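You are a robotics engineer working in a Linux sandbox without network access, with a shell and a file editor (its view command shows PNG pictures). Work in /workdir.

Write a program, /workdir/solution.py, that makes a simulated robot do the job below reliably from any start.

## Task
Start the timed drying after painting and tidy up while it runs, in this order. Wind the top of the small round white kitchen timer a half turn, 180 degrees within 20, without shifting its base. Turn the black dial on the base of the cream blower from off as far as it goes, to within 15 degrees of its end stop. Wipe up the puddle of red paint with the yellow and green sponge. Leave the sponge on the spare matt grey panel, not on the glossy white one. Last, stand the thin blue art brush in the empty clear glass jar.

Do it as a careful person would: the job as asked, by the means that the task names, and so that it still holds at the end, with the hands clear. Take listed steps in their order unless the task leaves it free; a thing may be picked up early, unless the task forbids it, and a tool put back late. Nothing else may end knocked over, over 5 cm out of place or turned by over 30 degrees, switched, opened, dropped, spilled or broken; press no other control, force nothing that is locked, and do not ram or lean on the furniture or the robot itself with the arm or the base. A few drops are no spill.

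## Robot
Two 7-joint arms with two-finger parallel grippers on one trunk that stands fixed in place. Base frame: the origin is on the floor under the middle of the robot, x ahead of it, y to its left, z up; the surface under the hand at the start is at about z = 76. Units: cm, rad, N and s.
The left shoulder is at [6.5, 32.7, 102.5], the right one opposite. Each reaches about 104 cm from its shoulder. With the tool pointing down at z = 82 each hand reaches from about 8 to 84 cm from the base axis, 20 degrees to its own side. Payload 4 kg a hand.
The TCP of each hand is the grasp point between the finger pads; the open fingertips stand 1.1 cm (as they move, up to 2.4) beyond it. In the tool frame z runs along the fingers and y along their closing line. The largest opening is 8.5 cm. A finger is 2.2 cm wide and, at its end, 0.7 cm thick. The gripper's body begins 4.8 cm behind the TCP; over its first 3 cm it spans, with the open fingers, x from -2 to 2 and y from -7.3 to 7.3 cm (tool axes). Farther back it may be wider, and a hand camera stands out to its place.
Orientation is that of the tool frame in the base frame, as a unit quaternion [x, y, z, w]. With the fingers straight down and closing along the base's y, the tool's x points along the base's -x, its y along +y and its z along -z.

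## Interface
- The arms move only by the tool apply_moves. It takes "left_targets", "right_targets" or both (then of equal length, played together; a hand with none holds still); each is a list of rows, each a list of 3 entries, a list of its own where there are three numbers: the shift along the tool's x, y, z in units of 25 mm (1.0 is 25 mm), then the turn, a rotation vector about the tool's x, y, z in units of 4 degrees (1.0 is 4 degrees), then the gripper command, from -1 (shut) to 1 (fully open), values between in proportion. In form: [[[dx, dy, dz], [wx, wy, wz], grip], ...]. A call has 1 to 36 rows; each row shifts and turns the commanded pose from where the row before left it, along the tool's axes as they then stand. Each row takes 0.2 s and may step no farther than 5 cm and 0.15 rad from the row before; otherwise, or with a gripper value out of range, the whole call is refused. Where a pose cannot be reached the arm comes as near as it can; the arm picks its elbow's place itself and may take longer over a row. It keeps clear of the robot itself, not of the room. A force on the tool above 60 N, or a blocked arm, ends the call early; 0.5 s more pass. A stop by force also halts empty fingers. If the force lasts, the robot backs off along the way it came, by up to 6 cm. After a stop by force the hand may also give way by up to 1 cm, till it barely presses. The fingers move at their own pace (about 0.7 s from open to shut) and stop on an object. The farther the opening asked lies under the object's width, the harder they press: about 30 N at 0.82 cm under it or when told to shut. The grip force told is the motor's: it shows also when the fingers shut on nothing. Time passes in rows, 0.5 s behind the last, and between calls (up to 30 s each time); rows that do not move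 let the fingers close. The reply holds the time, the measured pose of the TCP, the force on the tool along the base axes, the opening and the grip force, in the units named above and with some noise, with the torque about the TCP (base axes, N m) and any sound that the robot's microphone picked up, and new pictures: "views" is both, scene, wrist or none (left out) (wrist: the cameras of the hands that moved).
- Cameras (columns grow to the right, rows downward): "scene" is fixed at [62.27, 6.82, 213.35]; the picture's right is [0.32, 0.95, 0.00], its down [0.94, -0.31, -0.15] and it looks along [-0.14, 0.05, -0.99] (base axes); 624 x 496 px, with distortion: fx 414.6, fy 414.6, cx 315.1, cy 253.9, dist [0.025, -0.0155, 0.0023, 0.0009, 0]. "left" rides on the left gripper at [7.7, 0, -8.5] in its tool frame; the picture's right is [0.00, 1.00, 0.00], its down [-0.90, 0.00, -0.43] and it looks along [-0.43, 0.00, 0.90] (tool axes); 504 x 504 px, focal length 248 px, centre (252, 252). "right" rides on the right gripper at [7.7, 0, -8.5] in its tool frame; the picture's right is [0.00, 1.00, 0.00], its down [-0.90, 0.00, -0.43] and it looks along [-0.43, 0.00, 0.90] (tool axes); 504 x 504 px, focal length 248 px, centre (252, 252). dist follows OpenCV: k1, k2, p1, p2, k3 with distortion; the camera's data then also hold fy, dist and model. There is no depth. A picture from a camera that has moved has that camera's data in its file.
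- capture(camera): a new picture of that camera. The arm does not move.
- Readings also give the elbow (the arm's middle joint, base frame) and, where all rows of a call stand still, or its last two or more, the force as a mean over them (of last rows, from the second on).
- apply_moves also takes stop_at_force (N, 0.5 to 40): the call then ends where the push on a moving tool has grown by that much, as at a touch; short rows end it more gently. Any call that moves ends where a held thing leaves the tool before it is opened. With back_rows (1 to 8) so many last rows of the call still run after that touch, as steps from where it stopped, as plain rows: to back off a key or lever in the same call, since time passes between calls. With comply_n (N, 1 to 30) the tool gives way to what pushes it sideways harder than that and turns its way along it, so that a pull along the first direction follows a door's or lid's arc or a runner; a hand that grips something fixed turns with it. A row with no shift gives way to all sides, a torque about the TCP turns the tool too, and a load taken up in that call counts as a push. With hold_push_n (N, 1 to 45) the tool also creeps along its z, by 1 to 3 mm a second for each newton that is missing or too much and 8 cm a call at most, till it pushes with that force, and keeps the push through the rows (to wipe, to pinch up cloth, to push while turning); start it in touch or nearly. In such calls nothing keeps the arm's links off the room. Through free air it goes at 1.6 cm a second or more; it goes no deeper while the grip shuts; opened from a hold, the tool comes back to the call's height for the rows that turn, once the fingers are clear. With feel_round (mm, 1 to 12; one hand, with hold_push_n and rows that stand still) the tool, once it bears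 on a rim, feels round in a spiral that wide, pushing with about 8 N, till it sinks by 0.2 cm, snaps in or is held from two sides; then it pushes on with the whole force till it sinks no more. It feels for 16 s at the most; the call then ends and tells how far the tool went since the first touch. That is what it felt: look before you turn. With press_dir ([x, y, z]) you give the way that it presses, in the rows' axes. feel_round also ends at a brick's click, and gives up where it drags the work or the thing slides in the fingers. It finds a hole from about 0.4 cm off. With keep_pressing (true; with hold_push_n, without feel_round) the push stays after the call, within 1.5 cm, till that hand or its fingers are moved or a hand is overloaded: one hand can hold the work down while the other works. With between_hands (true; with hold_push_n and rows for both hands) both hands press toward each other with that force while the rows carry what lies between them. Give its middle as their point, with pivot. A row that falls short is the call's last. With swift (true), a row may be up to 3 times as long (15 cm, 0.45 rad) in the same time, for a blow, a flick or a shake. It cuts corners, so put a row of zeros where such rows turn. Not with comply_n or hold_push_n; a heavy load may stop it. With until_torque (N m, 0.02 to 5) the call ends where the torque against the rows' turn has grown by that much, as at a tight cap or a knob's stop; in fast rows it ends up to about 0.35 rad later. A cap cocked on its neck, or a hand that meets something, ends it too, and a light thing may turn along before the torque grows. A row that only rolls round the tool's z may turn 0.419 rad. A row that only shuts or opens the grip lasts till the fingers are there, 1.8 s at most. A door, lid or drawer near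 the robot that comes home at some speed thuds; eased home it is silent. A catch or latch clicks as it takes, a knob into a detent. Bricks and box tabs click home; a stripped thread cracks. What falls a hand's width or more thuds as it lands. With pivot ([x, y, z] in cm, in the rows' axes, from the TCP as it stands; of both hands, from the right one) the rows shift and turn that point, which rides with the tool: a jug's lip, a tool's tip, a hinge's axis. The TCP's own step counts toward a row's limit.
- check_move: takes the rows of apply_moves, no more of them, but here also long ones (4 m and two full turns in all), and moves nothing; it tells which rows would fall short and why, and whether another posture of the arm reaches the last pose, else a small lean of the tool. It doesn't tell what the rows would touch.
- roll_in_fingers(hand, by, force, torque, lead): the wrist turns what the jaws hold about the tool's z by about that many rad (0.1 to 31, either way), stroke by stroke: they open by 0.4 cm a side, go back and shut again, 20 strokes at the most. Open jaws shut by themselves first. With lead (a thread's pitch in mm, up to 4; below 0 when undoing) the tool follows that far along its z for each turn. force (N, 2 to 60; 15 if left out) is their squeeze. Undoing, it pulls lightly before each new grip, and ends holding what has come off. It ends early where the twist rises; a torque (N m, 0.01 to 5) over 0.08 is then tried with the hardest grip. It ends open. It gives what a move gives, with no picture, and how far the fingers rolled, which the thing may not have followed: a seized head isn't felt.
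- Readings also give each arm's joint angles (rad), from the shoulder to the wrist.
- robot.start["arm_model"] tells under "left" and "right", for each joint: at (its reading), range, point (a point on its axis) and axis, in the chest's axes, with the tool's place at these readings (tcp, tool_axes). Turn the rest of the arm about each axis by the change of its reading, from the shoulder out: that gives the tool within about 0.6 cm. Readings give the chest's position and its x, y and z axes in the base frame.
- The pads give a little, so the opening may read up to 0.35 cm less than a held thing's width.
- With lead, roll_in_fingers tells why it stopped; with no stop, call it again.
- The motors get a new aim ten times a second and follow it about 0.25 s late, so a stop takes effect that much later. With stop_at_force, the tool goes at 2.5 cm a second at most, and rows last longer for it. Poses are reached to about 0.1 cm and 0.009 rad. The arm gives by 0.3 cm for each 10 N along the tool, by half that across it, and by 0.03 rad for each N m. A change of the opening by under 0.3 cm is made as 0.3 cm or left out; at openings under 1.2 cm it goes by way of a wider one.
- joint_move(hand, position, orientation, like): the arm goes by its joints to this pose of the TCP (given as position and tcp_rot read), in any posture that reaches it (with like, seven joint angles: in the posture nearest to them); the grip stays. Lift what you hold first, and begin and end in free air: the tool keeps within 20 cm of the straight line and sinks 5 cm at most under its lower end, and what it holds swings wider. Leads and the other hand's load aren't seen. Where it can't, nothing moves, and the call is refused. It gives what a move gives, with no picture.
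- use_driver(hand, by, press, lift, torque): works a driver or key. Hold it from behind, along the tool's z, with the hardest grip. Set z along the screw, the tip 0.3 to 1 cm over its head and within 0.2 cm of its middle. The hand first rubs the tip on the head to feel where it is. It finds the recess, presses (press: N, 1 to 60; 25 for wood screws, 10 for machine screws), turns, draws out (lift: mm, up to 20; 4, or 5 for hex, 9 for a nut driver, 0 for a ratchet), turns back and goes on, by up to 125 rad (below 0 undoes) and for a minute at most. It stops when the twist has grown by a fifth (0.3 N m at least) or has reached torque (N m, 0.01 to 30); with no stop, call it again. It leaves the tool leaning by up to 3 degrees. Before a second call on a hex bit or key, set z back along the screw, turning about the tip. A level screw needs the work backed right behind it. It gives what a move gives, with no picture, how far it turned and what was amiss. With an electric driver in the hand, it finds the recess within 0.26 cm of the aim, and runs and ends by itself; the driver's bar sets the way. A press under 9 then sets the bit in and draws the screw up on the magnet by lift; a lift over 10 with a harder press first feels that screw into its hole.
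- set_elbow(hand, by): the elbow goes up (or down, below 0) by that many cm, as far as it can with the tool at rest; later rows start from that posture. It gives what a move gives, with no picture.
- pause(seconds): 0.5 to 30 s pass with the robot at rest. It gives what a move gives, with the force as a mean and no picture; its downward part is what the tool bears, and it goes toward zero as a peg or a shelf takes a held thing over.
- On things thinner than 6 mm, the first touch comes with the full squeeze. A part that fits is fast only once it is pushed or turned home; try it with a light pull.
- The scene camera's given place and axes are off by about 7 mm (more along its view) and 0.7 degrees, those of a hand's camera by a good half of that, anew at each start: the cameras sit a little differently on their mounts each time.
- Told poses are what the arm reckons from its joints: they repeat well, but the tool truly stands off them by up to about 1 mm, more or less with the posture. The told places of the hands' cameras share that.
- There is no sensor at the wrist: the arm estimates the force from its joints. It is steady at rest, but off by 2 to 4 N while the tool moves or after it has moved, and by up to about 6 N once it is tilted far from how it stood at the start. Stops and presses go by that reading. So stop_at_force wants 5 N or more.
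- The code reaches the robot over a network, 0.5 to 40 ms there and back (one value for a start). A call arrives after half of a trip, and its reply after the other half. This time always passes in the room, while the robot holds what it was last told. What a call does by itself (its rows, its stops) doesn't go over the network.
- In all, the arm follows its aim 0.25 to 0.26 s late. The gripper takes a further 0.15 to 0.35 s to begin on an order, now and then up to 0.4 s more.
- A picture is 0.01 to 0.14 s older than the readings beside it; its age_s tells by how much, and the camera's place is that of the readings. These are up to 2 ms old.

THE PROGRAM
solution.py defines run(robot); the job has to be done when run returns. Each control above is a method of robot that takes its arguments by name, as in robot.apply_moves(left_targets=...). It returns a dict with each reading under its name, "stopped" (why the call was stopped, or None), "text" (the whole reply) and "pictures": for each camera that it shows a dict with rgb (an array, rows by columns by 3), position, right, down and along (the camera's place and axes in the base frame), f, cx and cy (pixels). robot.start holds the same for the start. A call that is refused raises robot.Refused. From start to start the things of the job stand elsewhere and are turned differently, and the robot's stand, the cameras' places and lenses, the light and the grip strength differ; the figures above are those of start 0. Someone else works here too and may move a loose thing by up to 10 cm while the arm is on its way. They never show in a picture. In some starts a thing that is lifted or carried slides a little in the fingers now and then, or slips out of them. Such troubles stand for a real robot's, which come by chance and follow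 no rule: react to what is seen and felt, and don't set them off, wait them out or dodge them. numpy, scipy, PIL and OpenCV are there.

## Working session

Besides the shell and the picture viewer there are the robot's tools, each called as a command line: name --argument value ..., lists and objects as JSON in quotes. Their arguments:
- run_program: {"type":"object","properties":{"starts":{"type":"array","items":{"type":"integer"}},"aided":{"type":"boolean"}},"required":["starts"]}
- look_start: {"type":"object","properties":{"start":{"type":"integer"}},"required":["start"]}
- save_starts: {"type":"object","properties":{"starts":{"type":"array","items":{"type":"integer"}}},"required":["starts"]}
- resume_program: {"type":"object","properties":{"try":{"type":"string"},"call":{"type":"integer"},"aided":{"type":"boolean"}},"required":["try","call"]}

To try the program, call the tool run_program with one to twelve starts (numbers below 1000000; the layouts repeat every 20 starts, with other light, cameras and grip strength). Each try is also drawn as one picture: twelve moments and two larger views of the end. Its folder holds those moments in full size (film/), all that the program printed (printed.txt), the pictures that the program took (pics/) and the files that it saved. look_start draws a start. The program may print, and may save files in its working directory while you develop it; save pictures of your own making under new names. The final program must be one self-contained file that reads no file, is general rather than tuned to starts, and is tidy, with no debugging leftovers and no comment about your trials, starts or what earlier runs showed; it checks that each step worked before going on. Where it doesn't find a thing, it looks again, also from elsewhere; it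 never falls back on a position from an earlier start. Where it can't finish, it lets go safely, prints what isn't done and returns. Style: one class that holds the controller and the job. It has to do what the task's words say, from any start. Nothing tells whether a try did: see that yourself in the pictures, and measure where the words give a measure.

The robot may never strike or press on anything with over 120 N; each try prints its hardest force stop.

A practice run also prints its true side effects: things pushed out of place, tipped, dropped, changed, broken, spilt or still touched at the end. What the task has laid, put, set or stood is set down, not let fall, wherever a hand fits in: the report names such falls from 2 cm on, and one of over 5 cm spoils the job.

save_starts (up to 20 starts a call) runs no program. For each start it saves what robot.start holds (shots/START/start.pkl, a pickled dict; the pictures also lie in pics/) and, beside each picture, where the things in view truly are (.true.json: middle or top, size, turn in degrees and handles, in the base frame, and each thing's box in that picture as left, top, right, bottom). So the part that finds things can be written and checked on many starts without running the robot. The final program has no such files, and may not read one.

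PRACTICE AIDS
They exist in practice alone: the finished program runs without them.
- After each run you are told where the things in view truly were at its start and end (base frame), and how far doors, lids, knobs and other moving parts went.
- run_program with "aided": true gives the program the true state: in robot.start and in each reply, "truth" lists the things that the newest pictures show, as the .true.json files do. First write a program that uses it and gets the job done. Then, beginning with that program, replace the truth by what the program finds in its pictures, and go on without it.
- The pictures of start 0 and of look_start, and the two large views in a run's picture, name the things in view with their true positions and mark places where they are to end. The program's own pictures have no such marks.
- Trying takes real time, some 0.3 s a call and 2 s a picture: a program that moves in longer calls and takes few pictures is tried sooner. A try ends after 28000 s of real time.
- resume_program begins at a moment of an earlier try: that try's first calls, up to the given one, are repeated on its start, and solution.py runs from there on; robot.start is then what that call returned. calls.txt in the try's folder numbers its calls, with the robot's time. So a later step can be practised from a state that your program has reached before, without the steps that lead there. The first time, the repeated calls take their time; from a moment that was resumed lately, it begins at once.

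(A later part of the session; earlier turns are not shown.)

View /workdir/runs/028_start216/film.png

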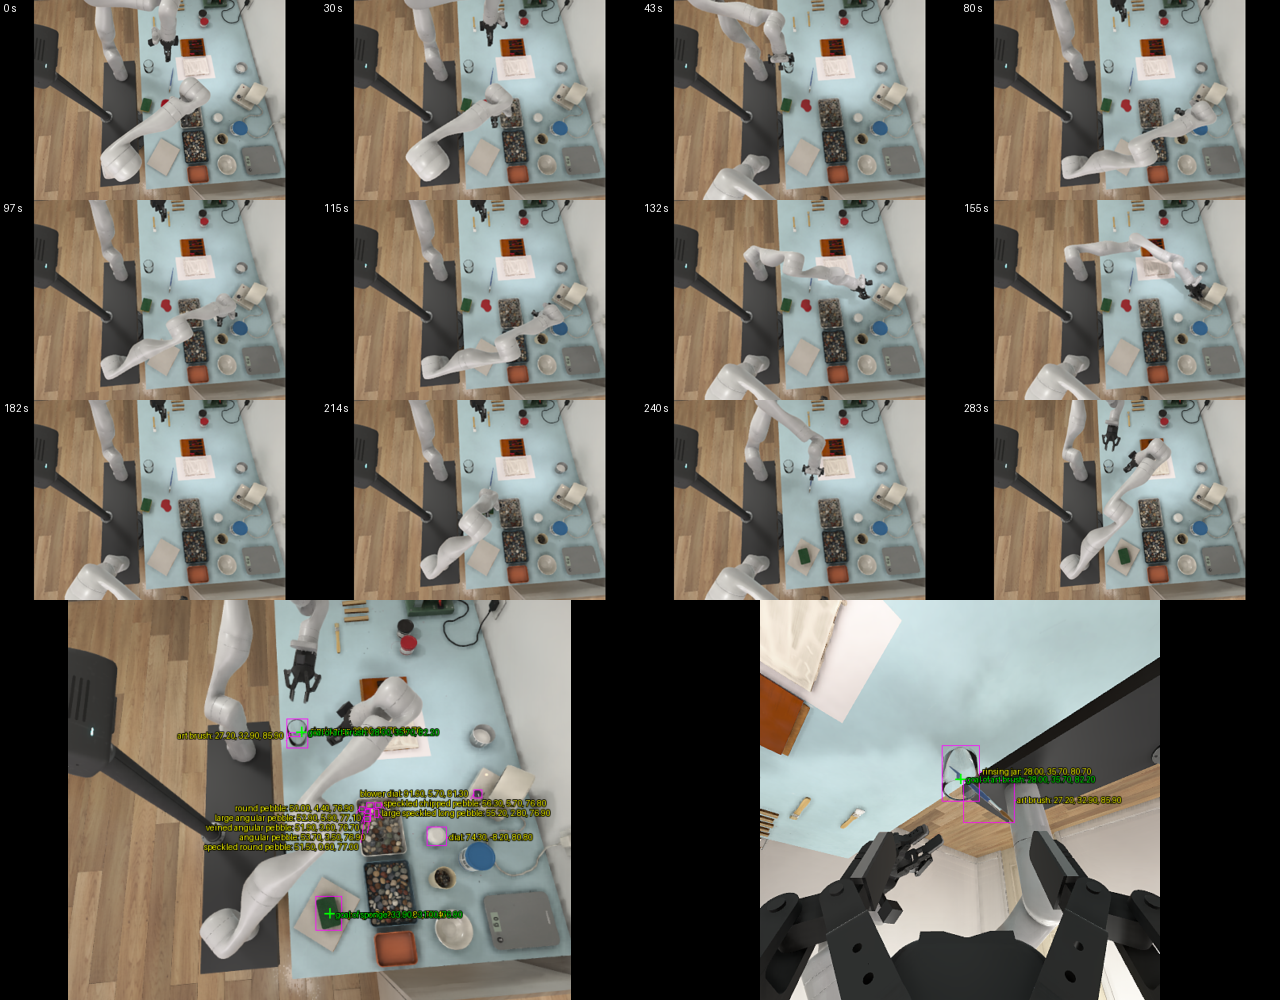

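```bash
cd /workdir; cat > tmp/ba.py <<'E'
import cv2,glob,sys,numpy as np
ims=[]
for r in sorted(glob.glob('runs/%s_*'%sys.argv[1])):
    fs=sorted(glob.glob(r+'/film/*.png'))
    pair=[cv2.resize(cv2.imread(fs[k])[90:380,270:420],None,fx=1.0,fy=1.0) for k in (7,10)]
    i=np.hstack(pair+[np.zeros((290,6,3),np.uint8)]); cv2.putText(i,r[9:],(4,14),0,0.5,(255,0,0),1); ims.append(i)
while len(ims)%5: ims.append(ims[0]*0)
cv2.imwrite('tmp/m.png',np.vstack([np.hstack(ims[k:k+5]) for k in range(0,len(ims),5)]))
E
python tmp/ba.py 028
```

```text
(no output)
```

View /workdir/tmp/m.png

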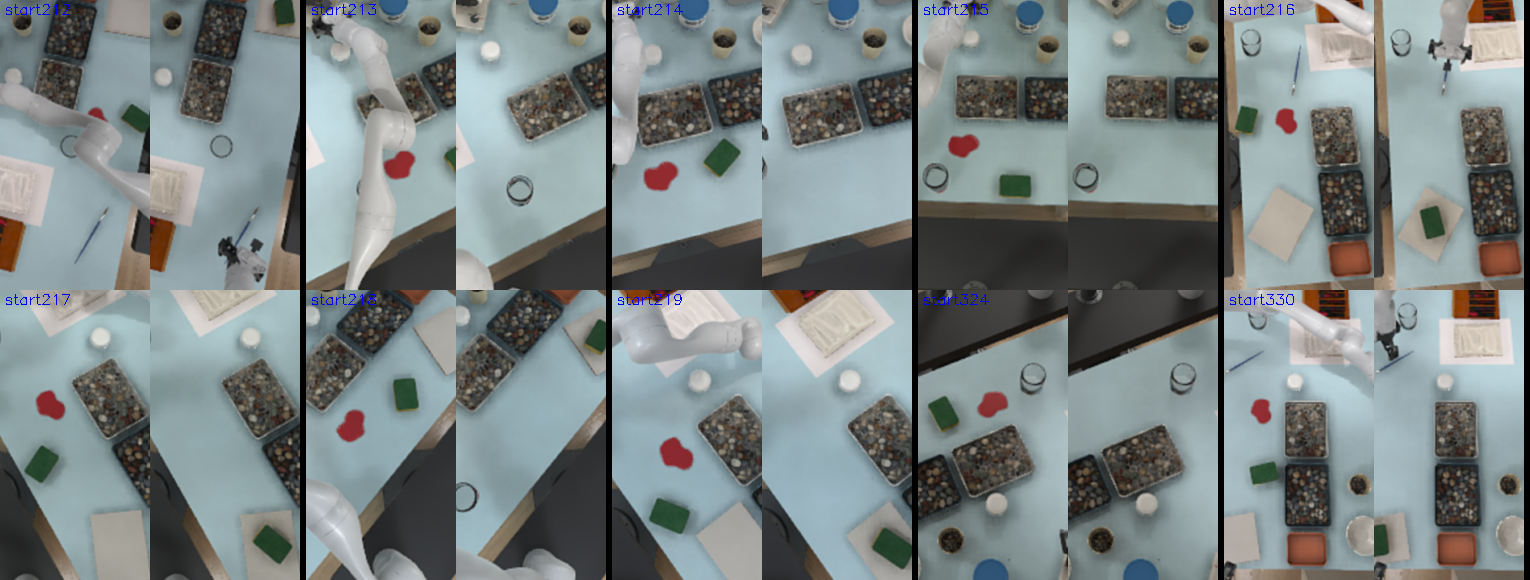

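run_program --starts '[4100,5221,6342,7463,8585,9606,10727,11848,12969,13091,14212,15333]'

```text
start 4100: the program ran to its end; ended at 267 s after 151 calls; force stops 0; side effects: none; picture: runs/029_start4100/film.png
truly, at the start (base frame, cm): dial middle [76.6, 6.3, 80.8], turned to 0.0 degrees (shut 0.0, open 355.0); blower dial middle [91.8, 5.9, 81.3], turned to -0.0 degrees (shut 0.0, open 100.0); sponge middle [39.1, -13.5, 77.6]; bare panel top [28.1, -42.6, 76.8], turned -88.0 degrees; art brush middle [45.0, 61.0, 76.5], turned 112.0 degrees; rinsing jar middle [36.9, 40.2, 80.7], turned -108.0 degrees; paper sheet middle [65.0, 35.0, 76.0], its own corners [[50.2, 45.5, 76.0], [50.2, 24.5, 76.1], [79.9, 24.5, 76.1], [79.9, 45.5, 76.0]], 100% lying open; glued panel middle [65.7, 35.7, 76.4], turned -88.0 degrees; veined round pebble middle [49.1, 6.0, 76.7], turned 66.0 degrees; chipped pebble middle [50.6, 6.0, 76.8], turned 111.0 degrees; large angular pebble middle [52.9, 5.9, 77.1], turned -136.0 degrees; round pebble middle [50.0, 4.4, 76.9], turned -29.0 degrees; speckled chipped pebble middle [56.3, 5.7, 76.8], turned 171.0 degrees; angular pebble middle [54.7, 5.0, 76.8], turned 112.0 degrees; long pebble middle [58.0, 6.2, 76.7], turned 101.0 degrees; veined angular pebble middle [51.9, 3.6, 76.7], turned 40.0 degrees
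truly, at the end (base frame, cm): dial middle [76.6, 6.5, 80.8], turned to 173.8 degrees (shut 0.0, open 355.0); blower dial middle [91.6, 6.2, 81.3], turned to 100.0 degrees (shut 0.0, open 100.0); sponge middle [30.1, -42.8, 78.4]; bare panel top [28.1, -42.6, 76.8], turned -88.0 degrees; art brush middle [37.9, 37.5, 85.9], turned -74.0 degrees; rinsing jar middle [36.9, 40.2, 80.7], turned -108.0 degrees; glue brush middle [35.0, 80.0, 76.4], turned -90.0 degrees; painted board middle [65.5, 53.6, 76.4], turned -91.0 degrees; red-tipped slat middle [67.7, 46.8, 77.2], turned -92.0 degrees; blue-dabbed slat middle [68.1, 49.5, 77.2], turned -91.0 degrees; paper sheet middle [65.0, 35.0, 76.0], its own corners [[50.2, 45.5, 76.0], [50.2, 24.5, 76.1], [79.9, 24.5, 76.1], [79.9, 45.5, 76.0]], 100% lying open; glued panel middle [65.7, 35.7, 76.4], turned -88.0 degrees; red-streaked slat middle [68.2, 52.8, 77.2], turned -92.0 degrees; pink-and-green slat middle [68.2, 56.1, 77.2], turned -90.0 degrees; red-blotched slat middle [68.3, 59.1, 77.2], turned -88.0 degrees; round pebble middle [50.0, 4.4, 76.9], turned -29.0 degrees
truly, parts that move: dial turns from 0 (shut) to 355 (open) degrees: 0 at the start, 0 to 189.9 on the way, 173.8 at the end; blower dial turns from 0 (shut) to 100 (open) degrees: -0 at the start, -0 to 100 on the way, 100 at the end; blower fan turns from 0 (shut) to 360 (open) degrees: -0 at the start, -0 to 235817 on the way, 235817 at the end
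All done.

start 5221: the program ran to its end; ended at 261 s after 150 calls; force stops 0; side effects: none; picture: runs/029_start5221/film.png
truly, at the start (base frame, cm): dial middle [72.1, 17.5, 80.8], turned to 0.0 degrees (shut 0.0, open 355.0); blower dial middle [91.8, 10.9, 81.3], turned to -0.0 degrees (shut 0.0, open 100.0); sponge middle [36.5, -5.8, 77.6]; bare panel top [32.2, -34.1, 76.8], turned -138.0 degrees; art brush middle [30.8, 50.6, 76.5], turned -91.0 degrees; rinsing jar middle [40.5, 36.3, 80.7], turned 165.0 degrees; large speckled angular pebble middle [50.0, -13.4, 77.0], turned 53.0 degrees; small veined angular pebble middle [49.8, -11.4, 76.8], turned 37.0 degrees; chipped pebble middle [50.1, -15.3, 76.8], turned -110.0 degrees; large long pebble middle [49.5, -5.8, 76.8], turned -49.0 degrees; small angular pebble middle [51.2, -11.5, 76.7], turned -151.0 degrees; round pebble middle [49.6, -17.0, 76.8], turned 138.0 degrees; round pebble middle [52.2, -14.4, 77.0], turned -165.0 degrees; angular pebble middle [51.7, -16.5, 76.8], turned -22.0 degrees; large veined angular pebble middle [50.2, -19.4, 77.1], turned 115.0 degrees; round pebble middle [50.6, -4.9, 76.7], turned -37.0 degrees
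truly, at the end (base frame, cm): dial middle [71.9, 17.4, 80.8], turned to 179.9 degrees (shut 0.0, open 355.0); blower dial middle [91.4, 10.0, 81.3], turned to 100.0 degrees (shut 0.0, open 100.0); sponge middle [32.3, -34.3, 78.4]; bare panel top [32.2, -34.1, 76.8], turned -138.0 degrees; art brush middle [41.0, 33.4, 85.9], turned -75.0 degrees; rinsing jar middle [40.5, 36.3, 80.7], turned 165.0 degrees; paper sheet middle [65.0, 40.0, 76.0], its own corners [[50.2, 50.5, 76.0], [50.2, 29.5, 76.1], [79.9, 29.5, 76.1], [79.9, 50.5, 76.0]], 100% lying open; glued panel middle [65.7, 40.7, 76.4], turned -88.0 degrees; red-tipped slat middle [67.7, 51.8, 77.2], turned -92.0 degrees; painted board middle [65.5, 58.6, 76.4], turned -91.0 degrees; blue-dabbed slat middle [68.1, 54.5, 77.2], turned -91.0 degrees; red-streaked slat middle [68.2, 57.8, 77.2], turned -92.0 degrees; pink-and-green slat middle [68.2, 61.1, 77.2], turned -90.0 degrees; small veined angular pebble middle [51.5, 12.0, 76.7], turned 22.0 degrees; chipped pebble middle [50.6, 11.0, 76.8], turned 111.0 degrees; red-blotched slat middle [68.3, 64.1, 77.2], turned -88.0 degrees
truly, parts that move: dial turns from 0 (shut) to 355 (open) degrees: 0 at the start, 0 to 194.8 on the way, 179.9 at the end; blower dial turns from 0 (shut) to 100 (open) degrees: -0 at the start, -0 to 100 on the way, 100 at the end; blower fan turns from 0 (shut) to 360 (open) degrees: -0 at the start, -0 to 268733 on the way, 268733 at the end
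All done.

start 6342: the program ran to its end; ended at 268 s after 153 calls; force stops 0; side effects: none; picture: runs/029_start6342/film.png
truly, at the start (base frame, cm): dial middle [70.5, -8.1, 80.8], turned to 0.0 degrees (shut 0.0, open 355.0); blower dial middle [91.8, 5.9, 81.3], turned to -0.0 degrees (shut 0.0, open 100.0); sponge middle [33.1, -8.4, 77.6]; bare panel top [30.2, -33.2, 76.8], turned -160.0 degrees; art brush middle [40.6, 63.9, 76.5], turned -33.0 degrees; rinsing jar middle [44.6, 18.2, 80.7], turned 107.0 degrees; veined round pebble middle [49.1, 6.0, 76.7], turned 66.0 degrees; chipped pebble middle [50.6, 6.0, 76.8], turned 111.0 degrees; large angular pebble middle [52.9, 5.9, 77.1], turned -136.0 degrees; long pebble middle [55.2, 7.0, 76.7], turned 14.0 degrees; round pebble middle [50.0, 4.4, 76.9], turned -29.0 degrees; speckled chipped pebble middle [56.3, 5.7, 76.8], turned 171.0 degrees; angular pebble middle [54.7, 5.0, 76.8], turned 112.0 degrees; long pebble middle [58.0, 6.2, 76.7], turned 101.0 degrees; veined angular pebble middle [51.9, 3.6, 76.7], turned 40.0 degrees; paper sheet middle [65.0, 35.0, 76.0], its own corners [[50.2, 45.5, 76.0], [50.2, 24.5, 76.1], [79.9, 24.5, 76.1], [79.9, 45.5, 76.0]], 100% lying open
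truly, at the end (base frame, cm): dial middle [70.3, -8.0, 80.8], turned to 176.5 degrees (shut 0.0, open 355.0); blower dial middle [91.7, 5.7, 81.3], turned to 100.0 degrees (shut 0.0, open 100.0); sponge middle [32.2, -33.4, 78.4]; bare panel top [30.2, -33.2, 76.8], turned -160.0 degrees; art brush middle [44.5, 15.3, 85.9], turned -93.0 degrees; rinsing jar middle [44.6, 18.2, 80.7], turned 107.0 degrees; veined round pebble middle [49.1, 6.0, 76.7], turned 66.0 degrees; chipped pebble middle [50.6, 6.0, 76.8], turned 111.0 degrees; large angular pebble middle [52.9, 5.9, 77.1], turned -136.0 degrees; long pebble middle [55.2, 7.0, 76.7], turned 14.0 degrees; round pebble middle [50.0, 4.4, 76.9], turned -29.0 degrees; paper sheet middle [65.0, 35.0, 76.0], its own corners [[50.2, 45.5, 76.0], [50.2, 24.5, 76.1], [79.9, 24.5, 76.1], [79.9, 45.5, 76.0]], 100% lying open; angular pebble middle [54.7, 5.0, 76.8], turned 112.0 degrees; speckled chipped pebble middle [56.3, 5.7, 76.8], turned 171.0 degrees; veined angular pebble middle [51.9, 3.6, 76.7], turned 40.0 degrees; glued panel middle [65.7, 35.7, 76.4], turned -88.0 degrees
truly, parts that move: dial turns from 0 (shut) to 355 (open) degrees: 0 at the start, 0 to 192.4 on the way, 176.5 at the end; blower dial turns from 0 (shut) to 100 (open) degrees: -0 at the start, -0 to 100 on the way, 100 at the end; blower fan turns from 0 (shut) to 360 (open) degrees: -0 at the start, -0 to 202043 on the way, 202043 at the end
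All done.

start 7463: the program ran to its end; ended at 263 s after 152 calls; force stops 0; side effects: none; picture: runs/029_start7463/film.png
truly, at the start (base frame, cm): dial middle [71.0, -6.0, 80.8], turned to 0.0 degrees (shut 0.0, open 355.0); blower dial middle [91.8, 5.9, 81.3], turned to -0.0 degrees (shut 0.0, open 100.0); sponge middle [25.2, 10.1, 77.6]; bare panel top [33.1, -26.5, 76.8], turned 82.0 degrees; art brush middle [33.0, 36.1, 76.5], turned -22.0 degrees; rinsing jar middle [41.4, 22.8, 80.7], turned -12.0 degrees; measuring jug middle [73.0, -68.0, 98.2], turned -30.0 degrees; sorting dish middle [55.0, -43.5, 77.4], turned -90.0 degrees; small long pebble middle [50.7, -35.6, 76.6], turned -165.0 degrees; round pebble middle [49.4, -34.8, 76.7], turned 66.0 degrees; round pebble middle [52.3, -35.0, 76.8], turned 47.0 degrees; veined angular pebble middle [50.9, -34.0, 76.9], turned 114.0 degrees; small veined round pebble middle [55.6, -35.4, 76.7], turned -138.0 degrees; veined round pebble middle [54.1, -34.6, 77.0], turned -78.0 degrees; round pebble middle [49.4, -33.0, 76.7], turned -12.0 degrees; angular pebble middle [52.2, -33.6, 76.8], turned -104.0 degrees
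truly, at the end (base frame, cm): dial middle [70.8, -5.9, 80.8], turned to 176.4 degrees (shut 0.0, open 355.0); blower dial middle [91.7, 6.0, 81.3], turned to 100.0 degrees (shut 0.0, open 100.0); sponge middle [33.2, -26.2, 78.4]; bare panel top [33.1, -26.5, 76.8], turned 82.0 degrees; art brush middle [40.2, 20.1, 85.9], turned -111.0 degrees; rinsing jar middle [41.4, 22.8, 80.7], turned -12.0 degrees; large angular pebble middle [52.9, 5.9, 77.1], turned -136.0 degrees; round pebble middle [50.0, 4.4, 76.9], turned -29.0 degrees; chipped pebble middle [50.6, 6.0, 76.8], turned 111.0 degrees; veined round pebble middle [49.1, 6.0, 76.7], turned 66.0 degrees; small veined angular pebble middle [51.5, 7.0, 76.7], turned 22.0 degrees; veined angular pebble middle [51.9, 3.6, 76.7], turned 40.0 degrees; angular pebble middle [53.7, 3.5, 76.9], turned -60.0 degrees; small long pebble middle [50.0, 7.2, 76.6], turned -166.0 degrees; speckled round pebble middle [50.0, 2.7, 76.7], turned -142.0 degrees; small veined round pebble middle [49.0, 3.6, 76.6], turned -67.0 degrees
truly, parts that move: dial turns from 0 (shut) to 355 (open) degrees: 0 at the start, 0 to 191.2 on the way, 176.4 at the end; blower dial turns from 0 (shut) to 100 (open) degrees: -0 at the start, -0 to 100 on the way, 100 at the end; blower fan turns from 0 (shut) to 360 (open) degrees: -0 at the start, -0 to 224351 on the way, 224351 at the end
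All done.

start 8585: the program ran to its end; ended at 277 s after 157 calls; force stops 0; side effects: none; picture: runs/029_start8585/film.png
truly, at the start (base frame, cm): dial middle [75.7, -7.4, 80.8], turned to 0.0 degrees (shut 0.0, open 355.0); blower dial middle [91.8, 5.9, 81.3], turned to -0.0 degrees (shut 0.0, open 100.0); sponge middle [36.9, -10.2, 77.6]; bare panel top [35.1, -42.8, 76.8], turned -8.0 degrees; art brush middle [43.2, 60.0, 76.5], turned 77.0 degrees; rinsing jar middle [31.1, 23.0, 80.7], turned 34.0 degrees; large long pebble middle [49.5, -10.8, 76.8], turned -49.0 degrees; large long pebble middle [49.2, -8.1, 76.8], turned 97.0 degrees; round pebble middle [50.6, -9.9, 76.7], turned -37.0 degrees; large angular pebble middle [50.8, -6.7, 77.0], turned 99.0 degrees; small round pebble middle [51.0, -11.9, 76.6], turned 17.0 degrees; small veined angular pebble middle [49.8, -16.4, 76.8], turned 37.0 degrees; angular pebble middle [52.3, -10.7, 76.8], turned 97.0 degrees; large veined round pebble middle [52.3, -8.6, 76.9], turned 54.0 degrees; large speckled angular pebble middle [50.0, -18.4, 77.0], turned 53.0 degrees; speckled round pebble middle [49.7, -4.6, 76.8], turned -159.0 degrees
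truly, at the end (base frame, cm): dial middle [75.7, -7.3, 80.8], turned to 173.2 degrees (shut 0.0, open 355.0); blower dial middle [91.3, 4.8, 81.3], turned to 100.0 degrees (shut 0.0, open 100.0); sponge middle [35.1, -42.8, 78.4]; bare panel top [35.1, -42.8, 76.8], turned -8.0 degrees; art brush middle [29.6, 20.5, 85.9], turned -121.0 degrees; rinsing jar middle [31.1, 23.0, 80.7], turned 34.0 degrees; veined round pebble middle [49.1, 6.0, 76.7], turned 66.0 degrees; small long pebble middle [50.0, 7.2, 76.6], turned -166.0 degrees; round pebble middle [50.0, 4.4, 76.9], turned -29.0 degrees; chipped pebble middle [50.6, 6.0, 76.8], turned 111.0 degrees; small veined angular pebble middle [51.5, 7.0, 76.7], turned 22.0 degrees; large angular pebble middle [52.9, 5.9, 77.1], turned -136.0 degrees; speckled round pebble middle [50.0, 2.7, 76.7], turned -142.0 degrees; veined angular pebble middle [51.9, 3.6, 76.7], turned 40.0 degrees; small veined round pebble middle [49.9, 1.3, 76.7], turned -80.0 degrees; speckled long pebble middle [51.2, 2.1, 76.6], turned 34.0 degrees
truly, parts that move: dial turns from 0 (shut) to 355 (open) degrees: 0 at the start, 0 to 190.5 on the way, 173.2 at the end; blower dial turns from 0 (shut) to 100 (open) degrees: -0 at the start, -0 to 100 on the way, 100 at the end; blower fan turns from 0 (shut) to 360 (open) degrees: -0 at the start, -0 to 250013 on the way, 250013 at the end
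All done.

start 9606: the program ran to its end; ended at 271 s after 152 calls; force stops 0; side effects: none; picture: runs/029_start9606/film.png
truly, at the start (base frame, cm): dial middle [71.2, 15.5, 80.8], turned to 0.0 degrees (shut 0.0, open 355.0); blower dial middle [91.8, 5.9, 81.3], turned to -0.0 degrees (shut 0.0, open 100.0); sponge middle [25.0, 1.2, 77.6]; bare panel top [33.5, -29.5, 76.8], turned -70.0 degrees; art brush middle [34.0, 46.2, 76.5], turned 148.0 degrees; rinsing jar middle [41.3, 20.2, 80.7], turned -160.0 degrees; large long pebble middle [49.2, -8.1, 76.8], turned 97.0 degrees; large long pebble middle [49.5, -10.8, 76.8], turned -49.0 degrees; speckled round pebble middle [49.7, -4.6, 76.8], turned -159.0 degrees; large angular pebble middle [50.8, -6.7, 77.0], turned 99.0 degrees; round pebble middle [49.5, -2.4, 77.0], turned 125.0 degrees; round pebble middle [50.6, -9.9, 76.7], turned -37.0 degrees; large veined round pebble middle [52.3, -8.6, 76.9], turned 54.0 degrees; round pebble middle [51.8, -4.7, 76.8], turned -108.0 degrees; speckled round pebble middle [50.0, -0.5, 76.7], turned 147.0 degrees; angular pebble middle [52.3, -10.7, 76.8], turned 97.0 degrees
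truly, at the end (base frame, cm): dial middle [71.1, 15.2, 80.8], turned to 179.9 degrees (shut 0.0, open 355.0); blower dial middle [91.6, 4.7, 81.3], turned to 100.0 degrees (shut 0.0, open 100.0); sponge middle [33.8, -29.9, 78.4]; bare panel top [33.5, -29.5, 76.8], turned -70.0 degrees; art brush middle [40.6, 17.4, 85.9], turned -106.0 degrees; rinsing jar middle [41.3, 20.2, 80.7], turned -160.0 degrees; small long pebble middle [50.0, 7.2, 76.6], turned -166.0 degrees; paper sheet middle [65.0, 35.0, 76.0], its own corners [[50.2, 45.5, 76.0], [50.2, 24.5, 76.1], [79.9, 24.5, 76.1], [79.9, 45.5, 76.0]], 100% lying open; small veined angular pebble middle [51.5, 7.0, 76.7], turned 22.0 degrees; glued panel middle [65.7, 35.7, 76.4], turned -88.0 degrees; veined round pebble middle [49.1, 6.0, 76.7], turned 66.0 degrees; chipped pebble middle [50.6, 6.0, 76.8], turned 111.0 degrees; large angular pebble middle [52.9, 5.9, 77.1], turned -136.0 degrees; long pebble middle [55.2, 7.0, 76.7], turned 14.0 degrees; speckled round pebble middle [51.5, 0.6, 77.0], turned -163.0 degrees; round pebble middle [50.0, 4.4, 76.9], turned -29.0 degrees
truly, parts that move: dial turns from 0 (shut) to 355 (open) degrees: 0 at the start, 0 to 195.9 on the way, 179.9 at the end; blower dial turns from 0 (shut) to 100 (open) degrees: -0 at the start, -0 to 100 on the way, 100 at the end; blower fan turns from 0 (shut) to 360 (open) degrees: -0 at the start, -0 to 244007 on the way, 244007 at the end
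All done.

start 10727: the program ran to its end; ended at 264 s after 152 calls; force stops 0; side effects: none; picture: runs/029_start10727/film.png
truly, at the start (base frame, cm): dial middle [68.7, 21.9, 80.8], turned to 0.0 degrees (shut 0.0, open 355.0); blower dial middle [91.8, 10.9, 81.3], turned to -0.0 degrees (shut 0.0, open 100.0); sponge middle [38.6, -2.5, 77.6]; bare panel top [30.6, -27.5, 76.8], turned -134.0 degrees; art brush middle [40.2, 57.0, 76.5], turned 133.0 degrees; rinsing jar middle [25.5, 8.7, 80.7], turned 67.0 degrees; large long pebble middle [49.2, -3.1, 76.8], turned 97.0 degrees; large long pebble middle [49.5, -5.8, 76.8], turned -49.0 degrees; speckled round pebble middle [49.7, 0.4, 76.8], turned -159.0 degrees; large angular pebble middle [50.8, -1.7, 77.0], turned 99.0 degrees; round pebble middle [50.6, -4.9, 76.7], turned -37.0 degrees; round pebble middle [49.5, 2.6, 77.0], turned 125.0 degrees; large veined round pebble middle [52.3, -3.6, 76.9], turned 54.0 degrees; angular pebble middle [52.3, -5.7, 76.8], turned 97.0 degrees; large speckled angular pebble middle [50.0, -13.4, 77.0], turned 53.0 degrees; round pebble middle [51.8, 0.3, 76.8], turned -108.0 degrees
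truly, at the end (base frame, cm): dial middle [68.5, 21.8, 80.8], turned to 169.9 degrees (shut 0.0, open 355.0); blower dial middle [91.5, 10.6, 81.3], turned to 100.0 degrees (shut 0.0, open 100.0); sponge middle [31.1, -27.2, 78.4]; bare panel top [30.6, -27.5, 76.8], turned -134.0 degrees; art brush middle [22.7, 7.8, 85.9], turned -151.0 degrees; rinsing jar middle [25.5, 8.7, 80.7], turned 67.0 degrees; veined round pebble middle [49.1, 11.0, 76.7], turned 66.0 degrees; round pebble middle [50.0, 9.4, 76.9], turned -29.0 degrees; speckled round pebble middle [50.0, 7.7, 76.7], turned -142.0 degrees; chipped pebble middle [50.6, 11.0, 76.8], turned 111.0 degrees; small veined round pebble middle [49.9, 6.3, 76.7], turned -80.0 degrees; speckled round pebble middle [50.0, 4.5, 76.7], turned 147.0 degrees; round pebble middle [49.5, 2.6, 77.0], turned 125.0 degrees; speckled long pebble middle [51.2, 7.1, 76.6], turned 34.0 degrees; veined angular pebble middle [51.9, 8.6, 76.7], turned 40.0 degrees; speckled round pebble middle [51.5, 5.6, 77.0], turned -163.0 degrees
truly, parts that move: dial turns from 0 (shut) to 355 (open) degrees: 0 at the start, 0 to 185.8 on the way, 169.9 at the end; blower dial turns from 0 (shut) to 100 (open) degrees: -0 at the start, -0 to 100 on the way, 100 at the end; blower fan turns from 0 (shut) to 360 (open) degrees: -0 at the start, -0 to 223259 on the way, 223259 at the end
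All done.

start 11848: the program ran to its end; ended at 264 s after 149 calls; force stops 0; side effects: none; picture: runs/029_start11848/film.png
truly, at the start (base frame, cm): dial middle [57.5, 15.0, 80.8], turned to 0.0 degrees (shut 0.0, open 355.0); blower dial middle [91.8, 0.9, 81.3], turned to -0.0 degrees (shut 0.0, open 100.0); sponge middle [38.8, -12.1, 77.6]; bare panel top [34.8, -39.3, 76.8], turned -16.0 degrees; art brush middle [41.2, 31.9, 76.5], turned -102.0 degrees; rinsing jar middle [43.0, 15.0, 80.7], turned -172.0 degrees; large long pebble middle [49.5, -15.8, 76.8], turned -49.0 degrees; large speckled angular pebble middle [50.0, -23.4, 77.0], turned 53.0 degrees; large long pebble middle [49.2, -13.1, 76.8], turned 97.0 degrees; round pebble middle [50.6, -14.9, 76.7], turned -37.0 degrees; small angular pebble middle [51.2, -21.5, 76.7], turned -151.0 degrees; chipped pebble middle [50.1, -25.3, 76.8], turned -110.0 degrees; large angular pebble middle [50.7, -11.7, 77.0], turned 99.0 degrees; angular pebble middle [52.3, -15.7, 76.8], turned 97.0 degrees; round pebble middle [49.6, -27.0, 76.8], turned 138.0 degrees; round pebble middle [52.2, -24.4, 77.0], turned -165.0 degrees
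truly, at the end (base frame, cm): dial middle [57.0, 14.9, 80.8], turned to 175.3 degrees (shut 0.0, open 355.0); blower dial middle [91.6, 0.8, 81.3], turned to 100.0 degrees (shut 0.0, open 100.0); sponge middle [34.8, -39.5, 78.4]; bare panel top [34.8, -39.3, 76.8], turned -16.0 degrees; art brush middle [41.9, 12.3, 85.9], turned -104.0 degrees; rinsing jar middle [43.0, 15.0, 80.7], turned -172.0 degrees; kitchen timer middle [57.0, 14.9, 77.7], turned 127.0 degrees; small long pebble middle [50.0, 2.2, 76.6], turned -166.0 degrees; small veined angular pebble middle [51.5, 2.0, 76.7], turned 22.0 degrees; paper sheet middle [65.0, 30.0, 76.0], its own corners [[50.2, 40.5, 76.0], [50.2, 19.5, 76.1], [79.9, 19.5, 76.1], [79.9, 40.5, 76.0]], 100% lying open; veined round pebble middle [49.1, 1.0, 76.7], turned 66.0 degrees; chipped pebble middle [50.6, 1.0, 76.8], turned 111.0 degrees; glued panel middle [65.7, 30.7, 76.4], turned -88.0 degrees; large angular pebble middle [52.9, 0.9, 77.1], turned -136.0 degrees; long pebble middle [55.2, 2.0, 76.7], turned 14.0 degrees; angular pebble middle [53.7, -1.5, 76.9], turned -60.0 degrees
truly, parts that move: dial turns from 0 (shut) to 355 (open) degrees: 0 at the start, 0 to 190.4 on the way, 175.3 at the end; blower dial turns from 0 (shut) to 100 (open) degrees: -0 at the start, -0 to 100 on the way, 100 at the end; blower fan turns from 0 (shut) to 360 (open) degrees: -0 at the start, -0 to 239327 on the way, 239327 at the end
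All done.

start 12969: the program ran to its end; ended at 266 s after 151 calls; force stops 0; side effects: none; picture: runs/029_start12969/film.png
truly, at the start (base frame, cm): dial middle [70.0, -7.0, 80.8], turned to 0.0 degrees (shut 0.0, open 355.0); blower dial middle [91.8, 10.9, 81.3], turned to -0.0 degrees (shut 0.0, open 100.0); sponge middle [26.4, -0.3, 77.6]; bare panel top [36.7, -33.2, 76.8], turned -170.0 degrees; art brush middle [41.5, 59.0, 76.5], turned 144.0 degrees; rinsing jar middle [39.2, 22.0, 80.7], turned -42.0 degrees; measuring jug middle [73.0, -63.0, 98.2], turned -30.0 degrees; sorting dish middle [55.0, -38.5, 77.4], turned -90.0 degrees; bare panel middle [36.7, -33.2, 76.4], turned -168.0 degrees; veined round pebble middle [49.1, 11.0, 76.7], turned 66.0 degrees; round pebble middle [49.4, -29.8, 76.7], turned 66.0 degrees; chipped pebble middle [50.6, 11.0, 76.8], turned 111.0 degrees; round pebble middle [52.3, -30.0, 76.8], turned 47.0 degrees; round pebble middle [50.0, 9.4, 76.9], turned -29.0 degrees; large angular pebble middle [52.9, 10.9, 77.1], turned -136.0 degrees; veined angular pebble middle [50.9, -29.0, 76.9], turned 114.0 degrees
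truly, at the end (base frame, cm): dial middle [70.0, -7.2, 80.8], turned to 178.1 degrees (shut 0.0, open 355.0); blower dial middle [91.4, 10.1, 81.3], turned to 100.0 degrees (shut 0.0, open 100.0); sponge middle [36.9, -33.2, 78.4]; bare panel top [36.7, -33.2, 76.8], turned -170.0 degrees; art brush middle [38.6, 19.2, 85.9], turned -104.0 degrees; rinsing jar middle [39.2, 22.0, 80.7], turned -42.0 degrees; small long pebble middle [50.0, 12.2, 76.6], turned -166.0 degrees; veined round pebble middle [49.1, 11.0, 76.7], turned 66.0 degrees; small veined angular pebble middle [51.5, 12.0, 76.7], turned 22.0 degrees; chipped pebble middle [50.6, 11.0, 76.8], turned 111.0 degrees; large angular pebble middle [52.9, 10.9, 77.1], turned -136.0 degrees; round pebble middle [50.0, 9.4, 76.9], turned -29.0 degrees; small veined round pebble middle [49.0, 8.6, 76.6], turned -67.0 degrees; long pebble middle [55.2, 12.0, 76.7], turned 14.0 degrees; speckled round pebble middle [51.5, 5.6, 77.0], turned -163.0 degrees; round pebble middle [49.5, 2.6, 77.0], turned 125.0 degrees
truly, parts that move: dial turns from 0 (shut) to 355 (open) degrees: 0 at the start, 0 to 193.2 on the way, 178.1 at the end; blower dial turns from 0 (shut) to 100 (open) degrees: -0 at the start, -0 to 100 on the way, 100 at the end; blower fan turns from 0 (shut) to 360 (open) degrees: -0 at the start, -0 to 230045 on the way, 230045 at the end
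All done.

start 13091: the program ran to its end; ended at 298 s after 173 calls; force stops 0; side effects: none; picture: runs/029_start13091/film.png
truly, at the start (base frame, cm): dial middle [60.2, 23.2, 80.8], turned to 0.0 degrees (shut 0.0, open 355.0); blower dial middle [91.8, 10.9, 81.3], turned to -0.0 degrees (shut 0.0, open 100.0); sponge middle [31.9, -5.6, 77.6]; bare panel top [31.4, -34.4, 76.8], turned -166.0 degrees; art brush middle [42.5, 62.0, 76.5], turned 142.0 degrees; rinsing jar middle [24.0, 35.6, 80.7], turned 175.0 degrees; small veined angular pebble middle [48.9, -1.1, 76.7], turned 70.0 degrees; large long pebble middle [49.2, -3.1, 76.8], turned 97.0 degrees; speckled round pebble middle [49.7, 0.4, 76.8], turned -159.0 degrees; round pebble middle [49.5, 2.6, 77.0], turned 125.0 degrees; large angular pebble middle [50.8, -1.7, 77.0], turned 99.0 degrees; large long pebble middle [49.5, -5.8, 76.8], turned -49.0 degrees; speckled round pebble middle [50.0, 4.5, 76.7], turned 147.0 degrees; round pebble middle [50.6, -4.9, 76.7], turned -37.0 degrees; long pebble middle [51.3, 1.8, 76.7], turned -131.0 degrees; round pebble middle [51.8, 0.3, 76.8], turned -108.0 degrees
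truly, at the end (base frame, cm): dial middle [59.9, 23.0, 80.8], turned to 170.7 degrees (shut 0.0, open 355.0); blower dial middle [91.5, 10.1, 81.3], turned to 100.0 degrees (shut 0.0, open 100.0); sponge middle [32.2, -34.6, 78.4]; bare panel top [31.4, -34.4, 76.8], turned -166.0 degrees; art brush middle [23.1, 32.8, 85.9], turned -101.0 degrees; rinsing jar middle [24.0, 35.6, 80.7], turned 175.0 degrees; round pebble middle [50.0, 9.4, 76.9], turned -29.0 degrees; chipped pebble middle [50.6, 11.0, 76.8], turned 111.0 degrees; speckled round pebble middle [50.0, 7.7, 76.7], turned -142.0 degrees; large angular pebble middle [52.9, 10.9, 77.1], turned -136.0 degrees; veined angular pebble middle [51.9, 8.6, 76.7], turned 40.0 degrees; speckled round pebble middle [50.0, 4.5, 76.7], turned 147.0 degrees; speckled round pebble middle [51.5, 5.6, 77.0], turned -163.0 degrees; angular pebble middle [53.7, 8.5, 76.9], turned -60.0 degrees; round pebble middle [49.5, 2.6, 77.0], turned 125.0 degrees; round pebble middle [52.9, 7.0, 76.7], turned 158.0 degrees
truly, parts that move: dial turns from 0 (shut) to 355 (open) degrees: 0 at the start, 0 to 190.1 on the way, 170.7 at the end; blower dial turns from 0 (shut) to 100 (open) degrees: -0 at the start, -0 to 100 on the way, 100 at the end; blower fan turns from 0 (shut) to 360 (open) degrees: -0 at the start, -0 to 246035 on the way, 246035 at the end
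stand_brush: the left arm was stopped: stopped in row 10 (left hand): the held thing left the tool; the commanded pose is now the measured one
All done.

start 14212: the program ran to its end; ended at 255 s after 151 calls; force stops 0; side effects: none; picture: runs/029_start14212/film.png
truly, at the start (base frame, cm): dial middle [71.5, -3.5, 80.8], turned to 0.0 degrees (shut 0.0, open 355.0); blower dial middle [91.8, 5.9, 81.3], turned to -0.0 degrees (shut 0.0, open 100.0); sponge middle [25.4, 0.8, 77.6]; bare panel top [34.6, -36.9, 76.8], turned -89.0 degrees; art brush middle [32.3, 44.0, 76.5], turned -109.0 degrees; rinsing jar middle [46.2, 16.0, 80.7], turned 65.0 degrees; paper sheet middle [65.0, 35.0, 76.0], its own corners [[50.2, 45.5, 76.0], [50.2, 24.5, 76.1], [79.9, 24.5, 76.1], [79.9, 45.5, 76.0]], 100% lying open; glued panel middle [65.7, 35.7, 76.4], turned -88.0 degrees; veined round pebble middle [49.1, 6.0, 76.7], turned 66.0 degrees; chipped pebble middle [50.6, 6.0, 76.8], turned 111.0 degrees; large angular pebble middle [52.9, 5.9, 77.1], turned -136.0 degrees; long pebble middle [55.2, 7.0, 76.7], turned 14.0 degrees; round pebble middle [50.0, 4.4, 76.9], turned -29.0 degrees; speckled chipped pebble middle [56.3, 5.7, 76.8], turned 171.0 degrees; angular pebble middle [54.7, 5.0, 76.8], turned 112.0 degrees; long pebble middle [58.0, 6.2, 76.7], turned 101.0 degrees
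truly, at the end (base frame, cm): dial middle [71.5, -3.5, 80.8], turned to 177.6 degrees (shut 0.0, open 355.0); blower dial middle [91.7, 5.8, 81.3], turned to 100.0 degrees (shut 0.0, open 100.0); sponge middle [34.5, -36.6, 78.4]; bare panel top [34.6, -36.9, 76.8], turned -89.0 degrees; art brush middle [45.2, 13.3, 85.9], turned -106.0 degrees; rinsing jar middle [46.2, 16.0, 80.7], turned 65.0 degrees; small veined angular pebble middle [51.5, 7.0, 76.7], turned 22.0 degrees; veined round pebble middle [49.1, 6.0, 76.7], turned 66.0 degrees; chipped pebble middle [50.6, 6.0, 76.8], turned 111.0 degrees; long pebble middle [55.2, 7.0, 76.7], turned 14.0 degrees; large angular pebble middle [52.9, 5.9, 77.1], turned -136.0 degrees; long pebble middle [56.8, 7.1, 76.6], turned -156.0 degrees; paper sheet middle [65.0, 35.0, 76.0], its own corners [[50.2, 45.5, 76.0], [50.2, 24.5, 76.1], [79.9, 24.5, 76.1], [79.9, 45.5, 76.0]], 100% lying open; round pebble middle [50.0, 4.4, 76.9], turned -29.0 degrees; glued panel middle [65.7, 35.7, 76.4], turned -88.0 degrees; speckled chipped pebble middle [56.3, 5.7, 76.8], turned 171.0 degrees
truly, parts that move: dial turns from 0 (shut) to 355 (open) degrees: 0 at the start, 0 to 191.6 on the way, 177.6 at the end; blower dial turns from 0 (shut) to 100 (open) degrees: -0 at the start, -0 to 100 on the way, 100 at the end; blower fan turns from 0 (shut) to 360 (open) degrees: -0 at the start, -0 to 211403 on the way, 211403 at the end
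All done.

start 15333: the program ran to its end; ended at 256 s after 151 calls; force stops 0; side effects: none; picture: runs/029_start15333/film.png
truly, at the start (base frame, cm): dial middle [79.5, 5.4, 80.8], turned to 0.0 degrees (shut 0.0, open 355.0); blower dial middle [91.8, 5.9, 81.3], turned to -0.0 degrees (shut 0.0, open 100.0); sponge middle [31.3, -11.6, 77.6]; bare panel top [35.6, -31.8, 76.8], turned -161.0 degrees; art brush middle [45.8, 64.7, 76.5], turned 67.0 degrees; rinsing jar middle [34.9, 17.3, 80.7], turned -174.0 degrees; large long pebble middle [49.2, -8.1, 76.8], turned 97.0 degrees; round pebble middle [49.5, -2.4, 77.0], turned 125.0 degrees; speckled round pebble middle [49.7, -4.6, 76.8], turned -159.0 degrees; large angular pebble middle [50.8, -6.7, 77.0], turned 99.0 degrees; large long pebble middle [49.5, -10.8, 76.8], turned -49.0 degrees; speckled round pebble middle [50.0, -0.5, 76.7], turned 147.0 degrees; round pebble middle [50.6, -9.9, 76.7], turned -37.0 degrees; long pebble middle [51.3, -3.3, 76.7], turned -131.0 degrees; round pebble middle [51.8, -4.7, 76.8], turned -108.0 degrees; round pebble middle [51.5, -1.5, 76.8], turned -149.0 degrees
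truly, at the end (base frame, cm): dial middle [79.7, 5.4, 80.8], turned to 174.2 degrees (shut 0.0, open 355.0); blower dial middle [91.7, 6.1, 81.3], turned to 100.0 degrees (shut 0.0, open 100.0); art brush middle [36.5, 19.7, 85.9], turned 57.0 degrees; rinsing jar middle [34.9, 17.3, 80.7], turned -174.0 degrees; veined round pebble middle [49.1, 6.0, 76.7], turned 66.0 degrees; small long pebble middle [50.0, 7.2, 76.6], turned -166.0 degrees; small veined round pebble middle [49.0, 3.6, 76.6], turned -67.0 degrees; round pebble middle [50.0, 4.4, 76.9], turned -29.0 degrees; chipped pebble middle [50.6, 6.0, 76.8], turned 111.0 degrees; speckled round pebble middle [50.0, 2.7, 76.7], turned -142.0 degrees; small chipped pebble middle [49.0, 0.5, 76.6], turned -116.0 degrees; small veined angular pebble middle [51.5, 7.0, 76.7], turned 22.0 degrees; small veined round pebble middle [49.9, 1.3, 76.7], turned -80.0 degrees; veined angular pebble middle [51.9, 3.6, 76.7], turned 40.0 degrees; speckled round pebble middle [50.0, -0.5, 76.7], turned 147.0 degrees; speckled long pebble middle [51.2, 2.1, 76.6], turned 34.0 degrees
truly, parts that move: dial turns from 0 (shut) to 355 (open) degrees: 0 at the start, 0 to 191.2 on the way, 174.2 at the end; blower dial turns from 0 (shut) to 100 (open) degrees: -0 at the start, -0 to 100 on the way, 100 at the end; blower fan turns from 0 (shut) to 360 (open) degrees: -0 at the start, -0 to 210311 on the way, 210311 at the end
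All done.
```

```bash
cd /workdir; cat > tmp/ba.py <<'E'
import cv2,glob,sys,numpy as np
ims=[]
for r in sorted(glob.glob('runs/%s_*'%sys.argv[1])):
    fs=sorted(glob.glob(r+'/film/*.png'))
    pair=[cv2.resize(cv2.imread(fs[k])[:,70:570],None,fx=0.62,fy=0.62,interpolation=cv2.INTER_AREA) for k in (6,10)]
    i=np.hstack(pair+[np.zeros((248,6,3),np.uint8)]); cv2.putText(i,r[9:],(4,14),0,0.5,(0,255,255),1); ims.append(i)
while len(ims)%3: ims.append(ims[0]*0)
cv2.imwrite('tmp/m.png',np.vstack([np.hstack(ims[k:k+3]) for k in range(0,len(ims),3)]))
E
python tmp/ba.py 029; ls runs/029_start15333/pics/*.png | tail -12
```

```text
runs/029_start15333/pics/142_right.png
runs/029_start15333/pics/144_right.png
runs/029_start15333/pics/149_right.png
runs/029_start15333/pics/152_left.png
runs/029_start15333/pics/156_left.png
runs/029_start15333/pics/158_left.png
runs/029_start15333/pics/161_left.png
runs/029_start15333/pics/168_right.png
runs/029_start15333/pics/170_right.png
runs/029_start15333/pics/173_right.png
runs/029_start15333/pics/177_left.png
runs/029_start15333/pics/178_right.png
```

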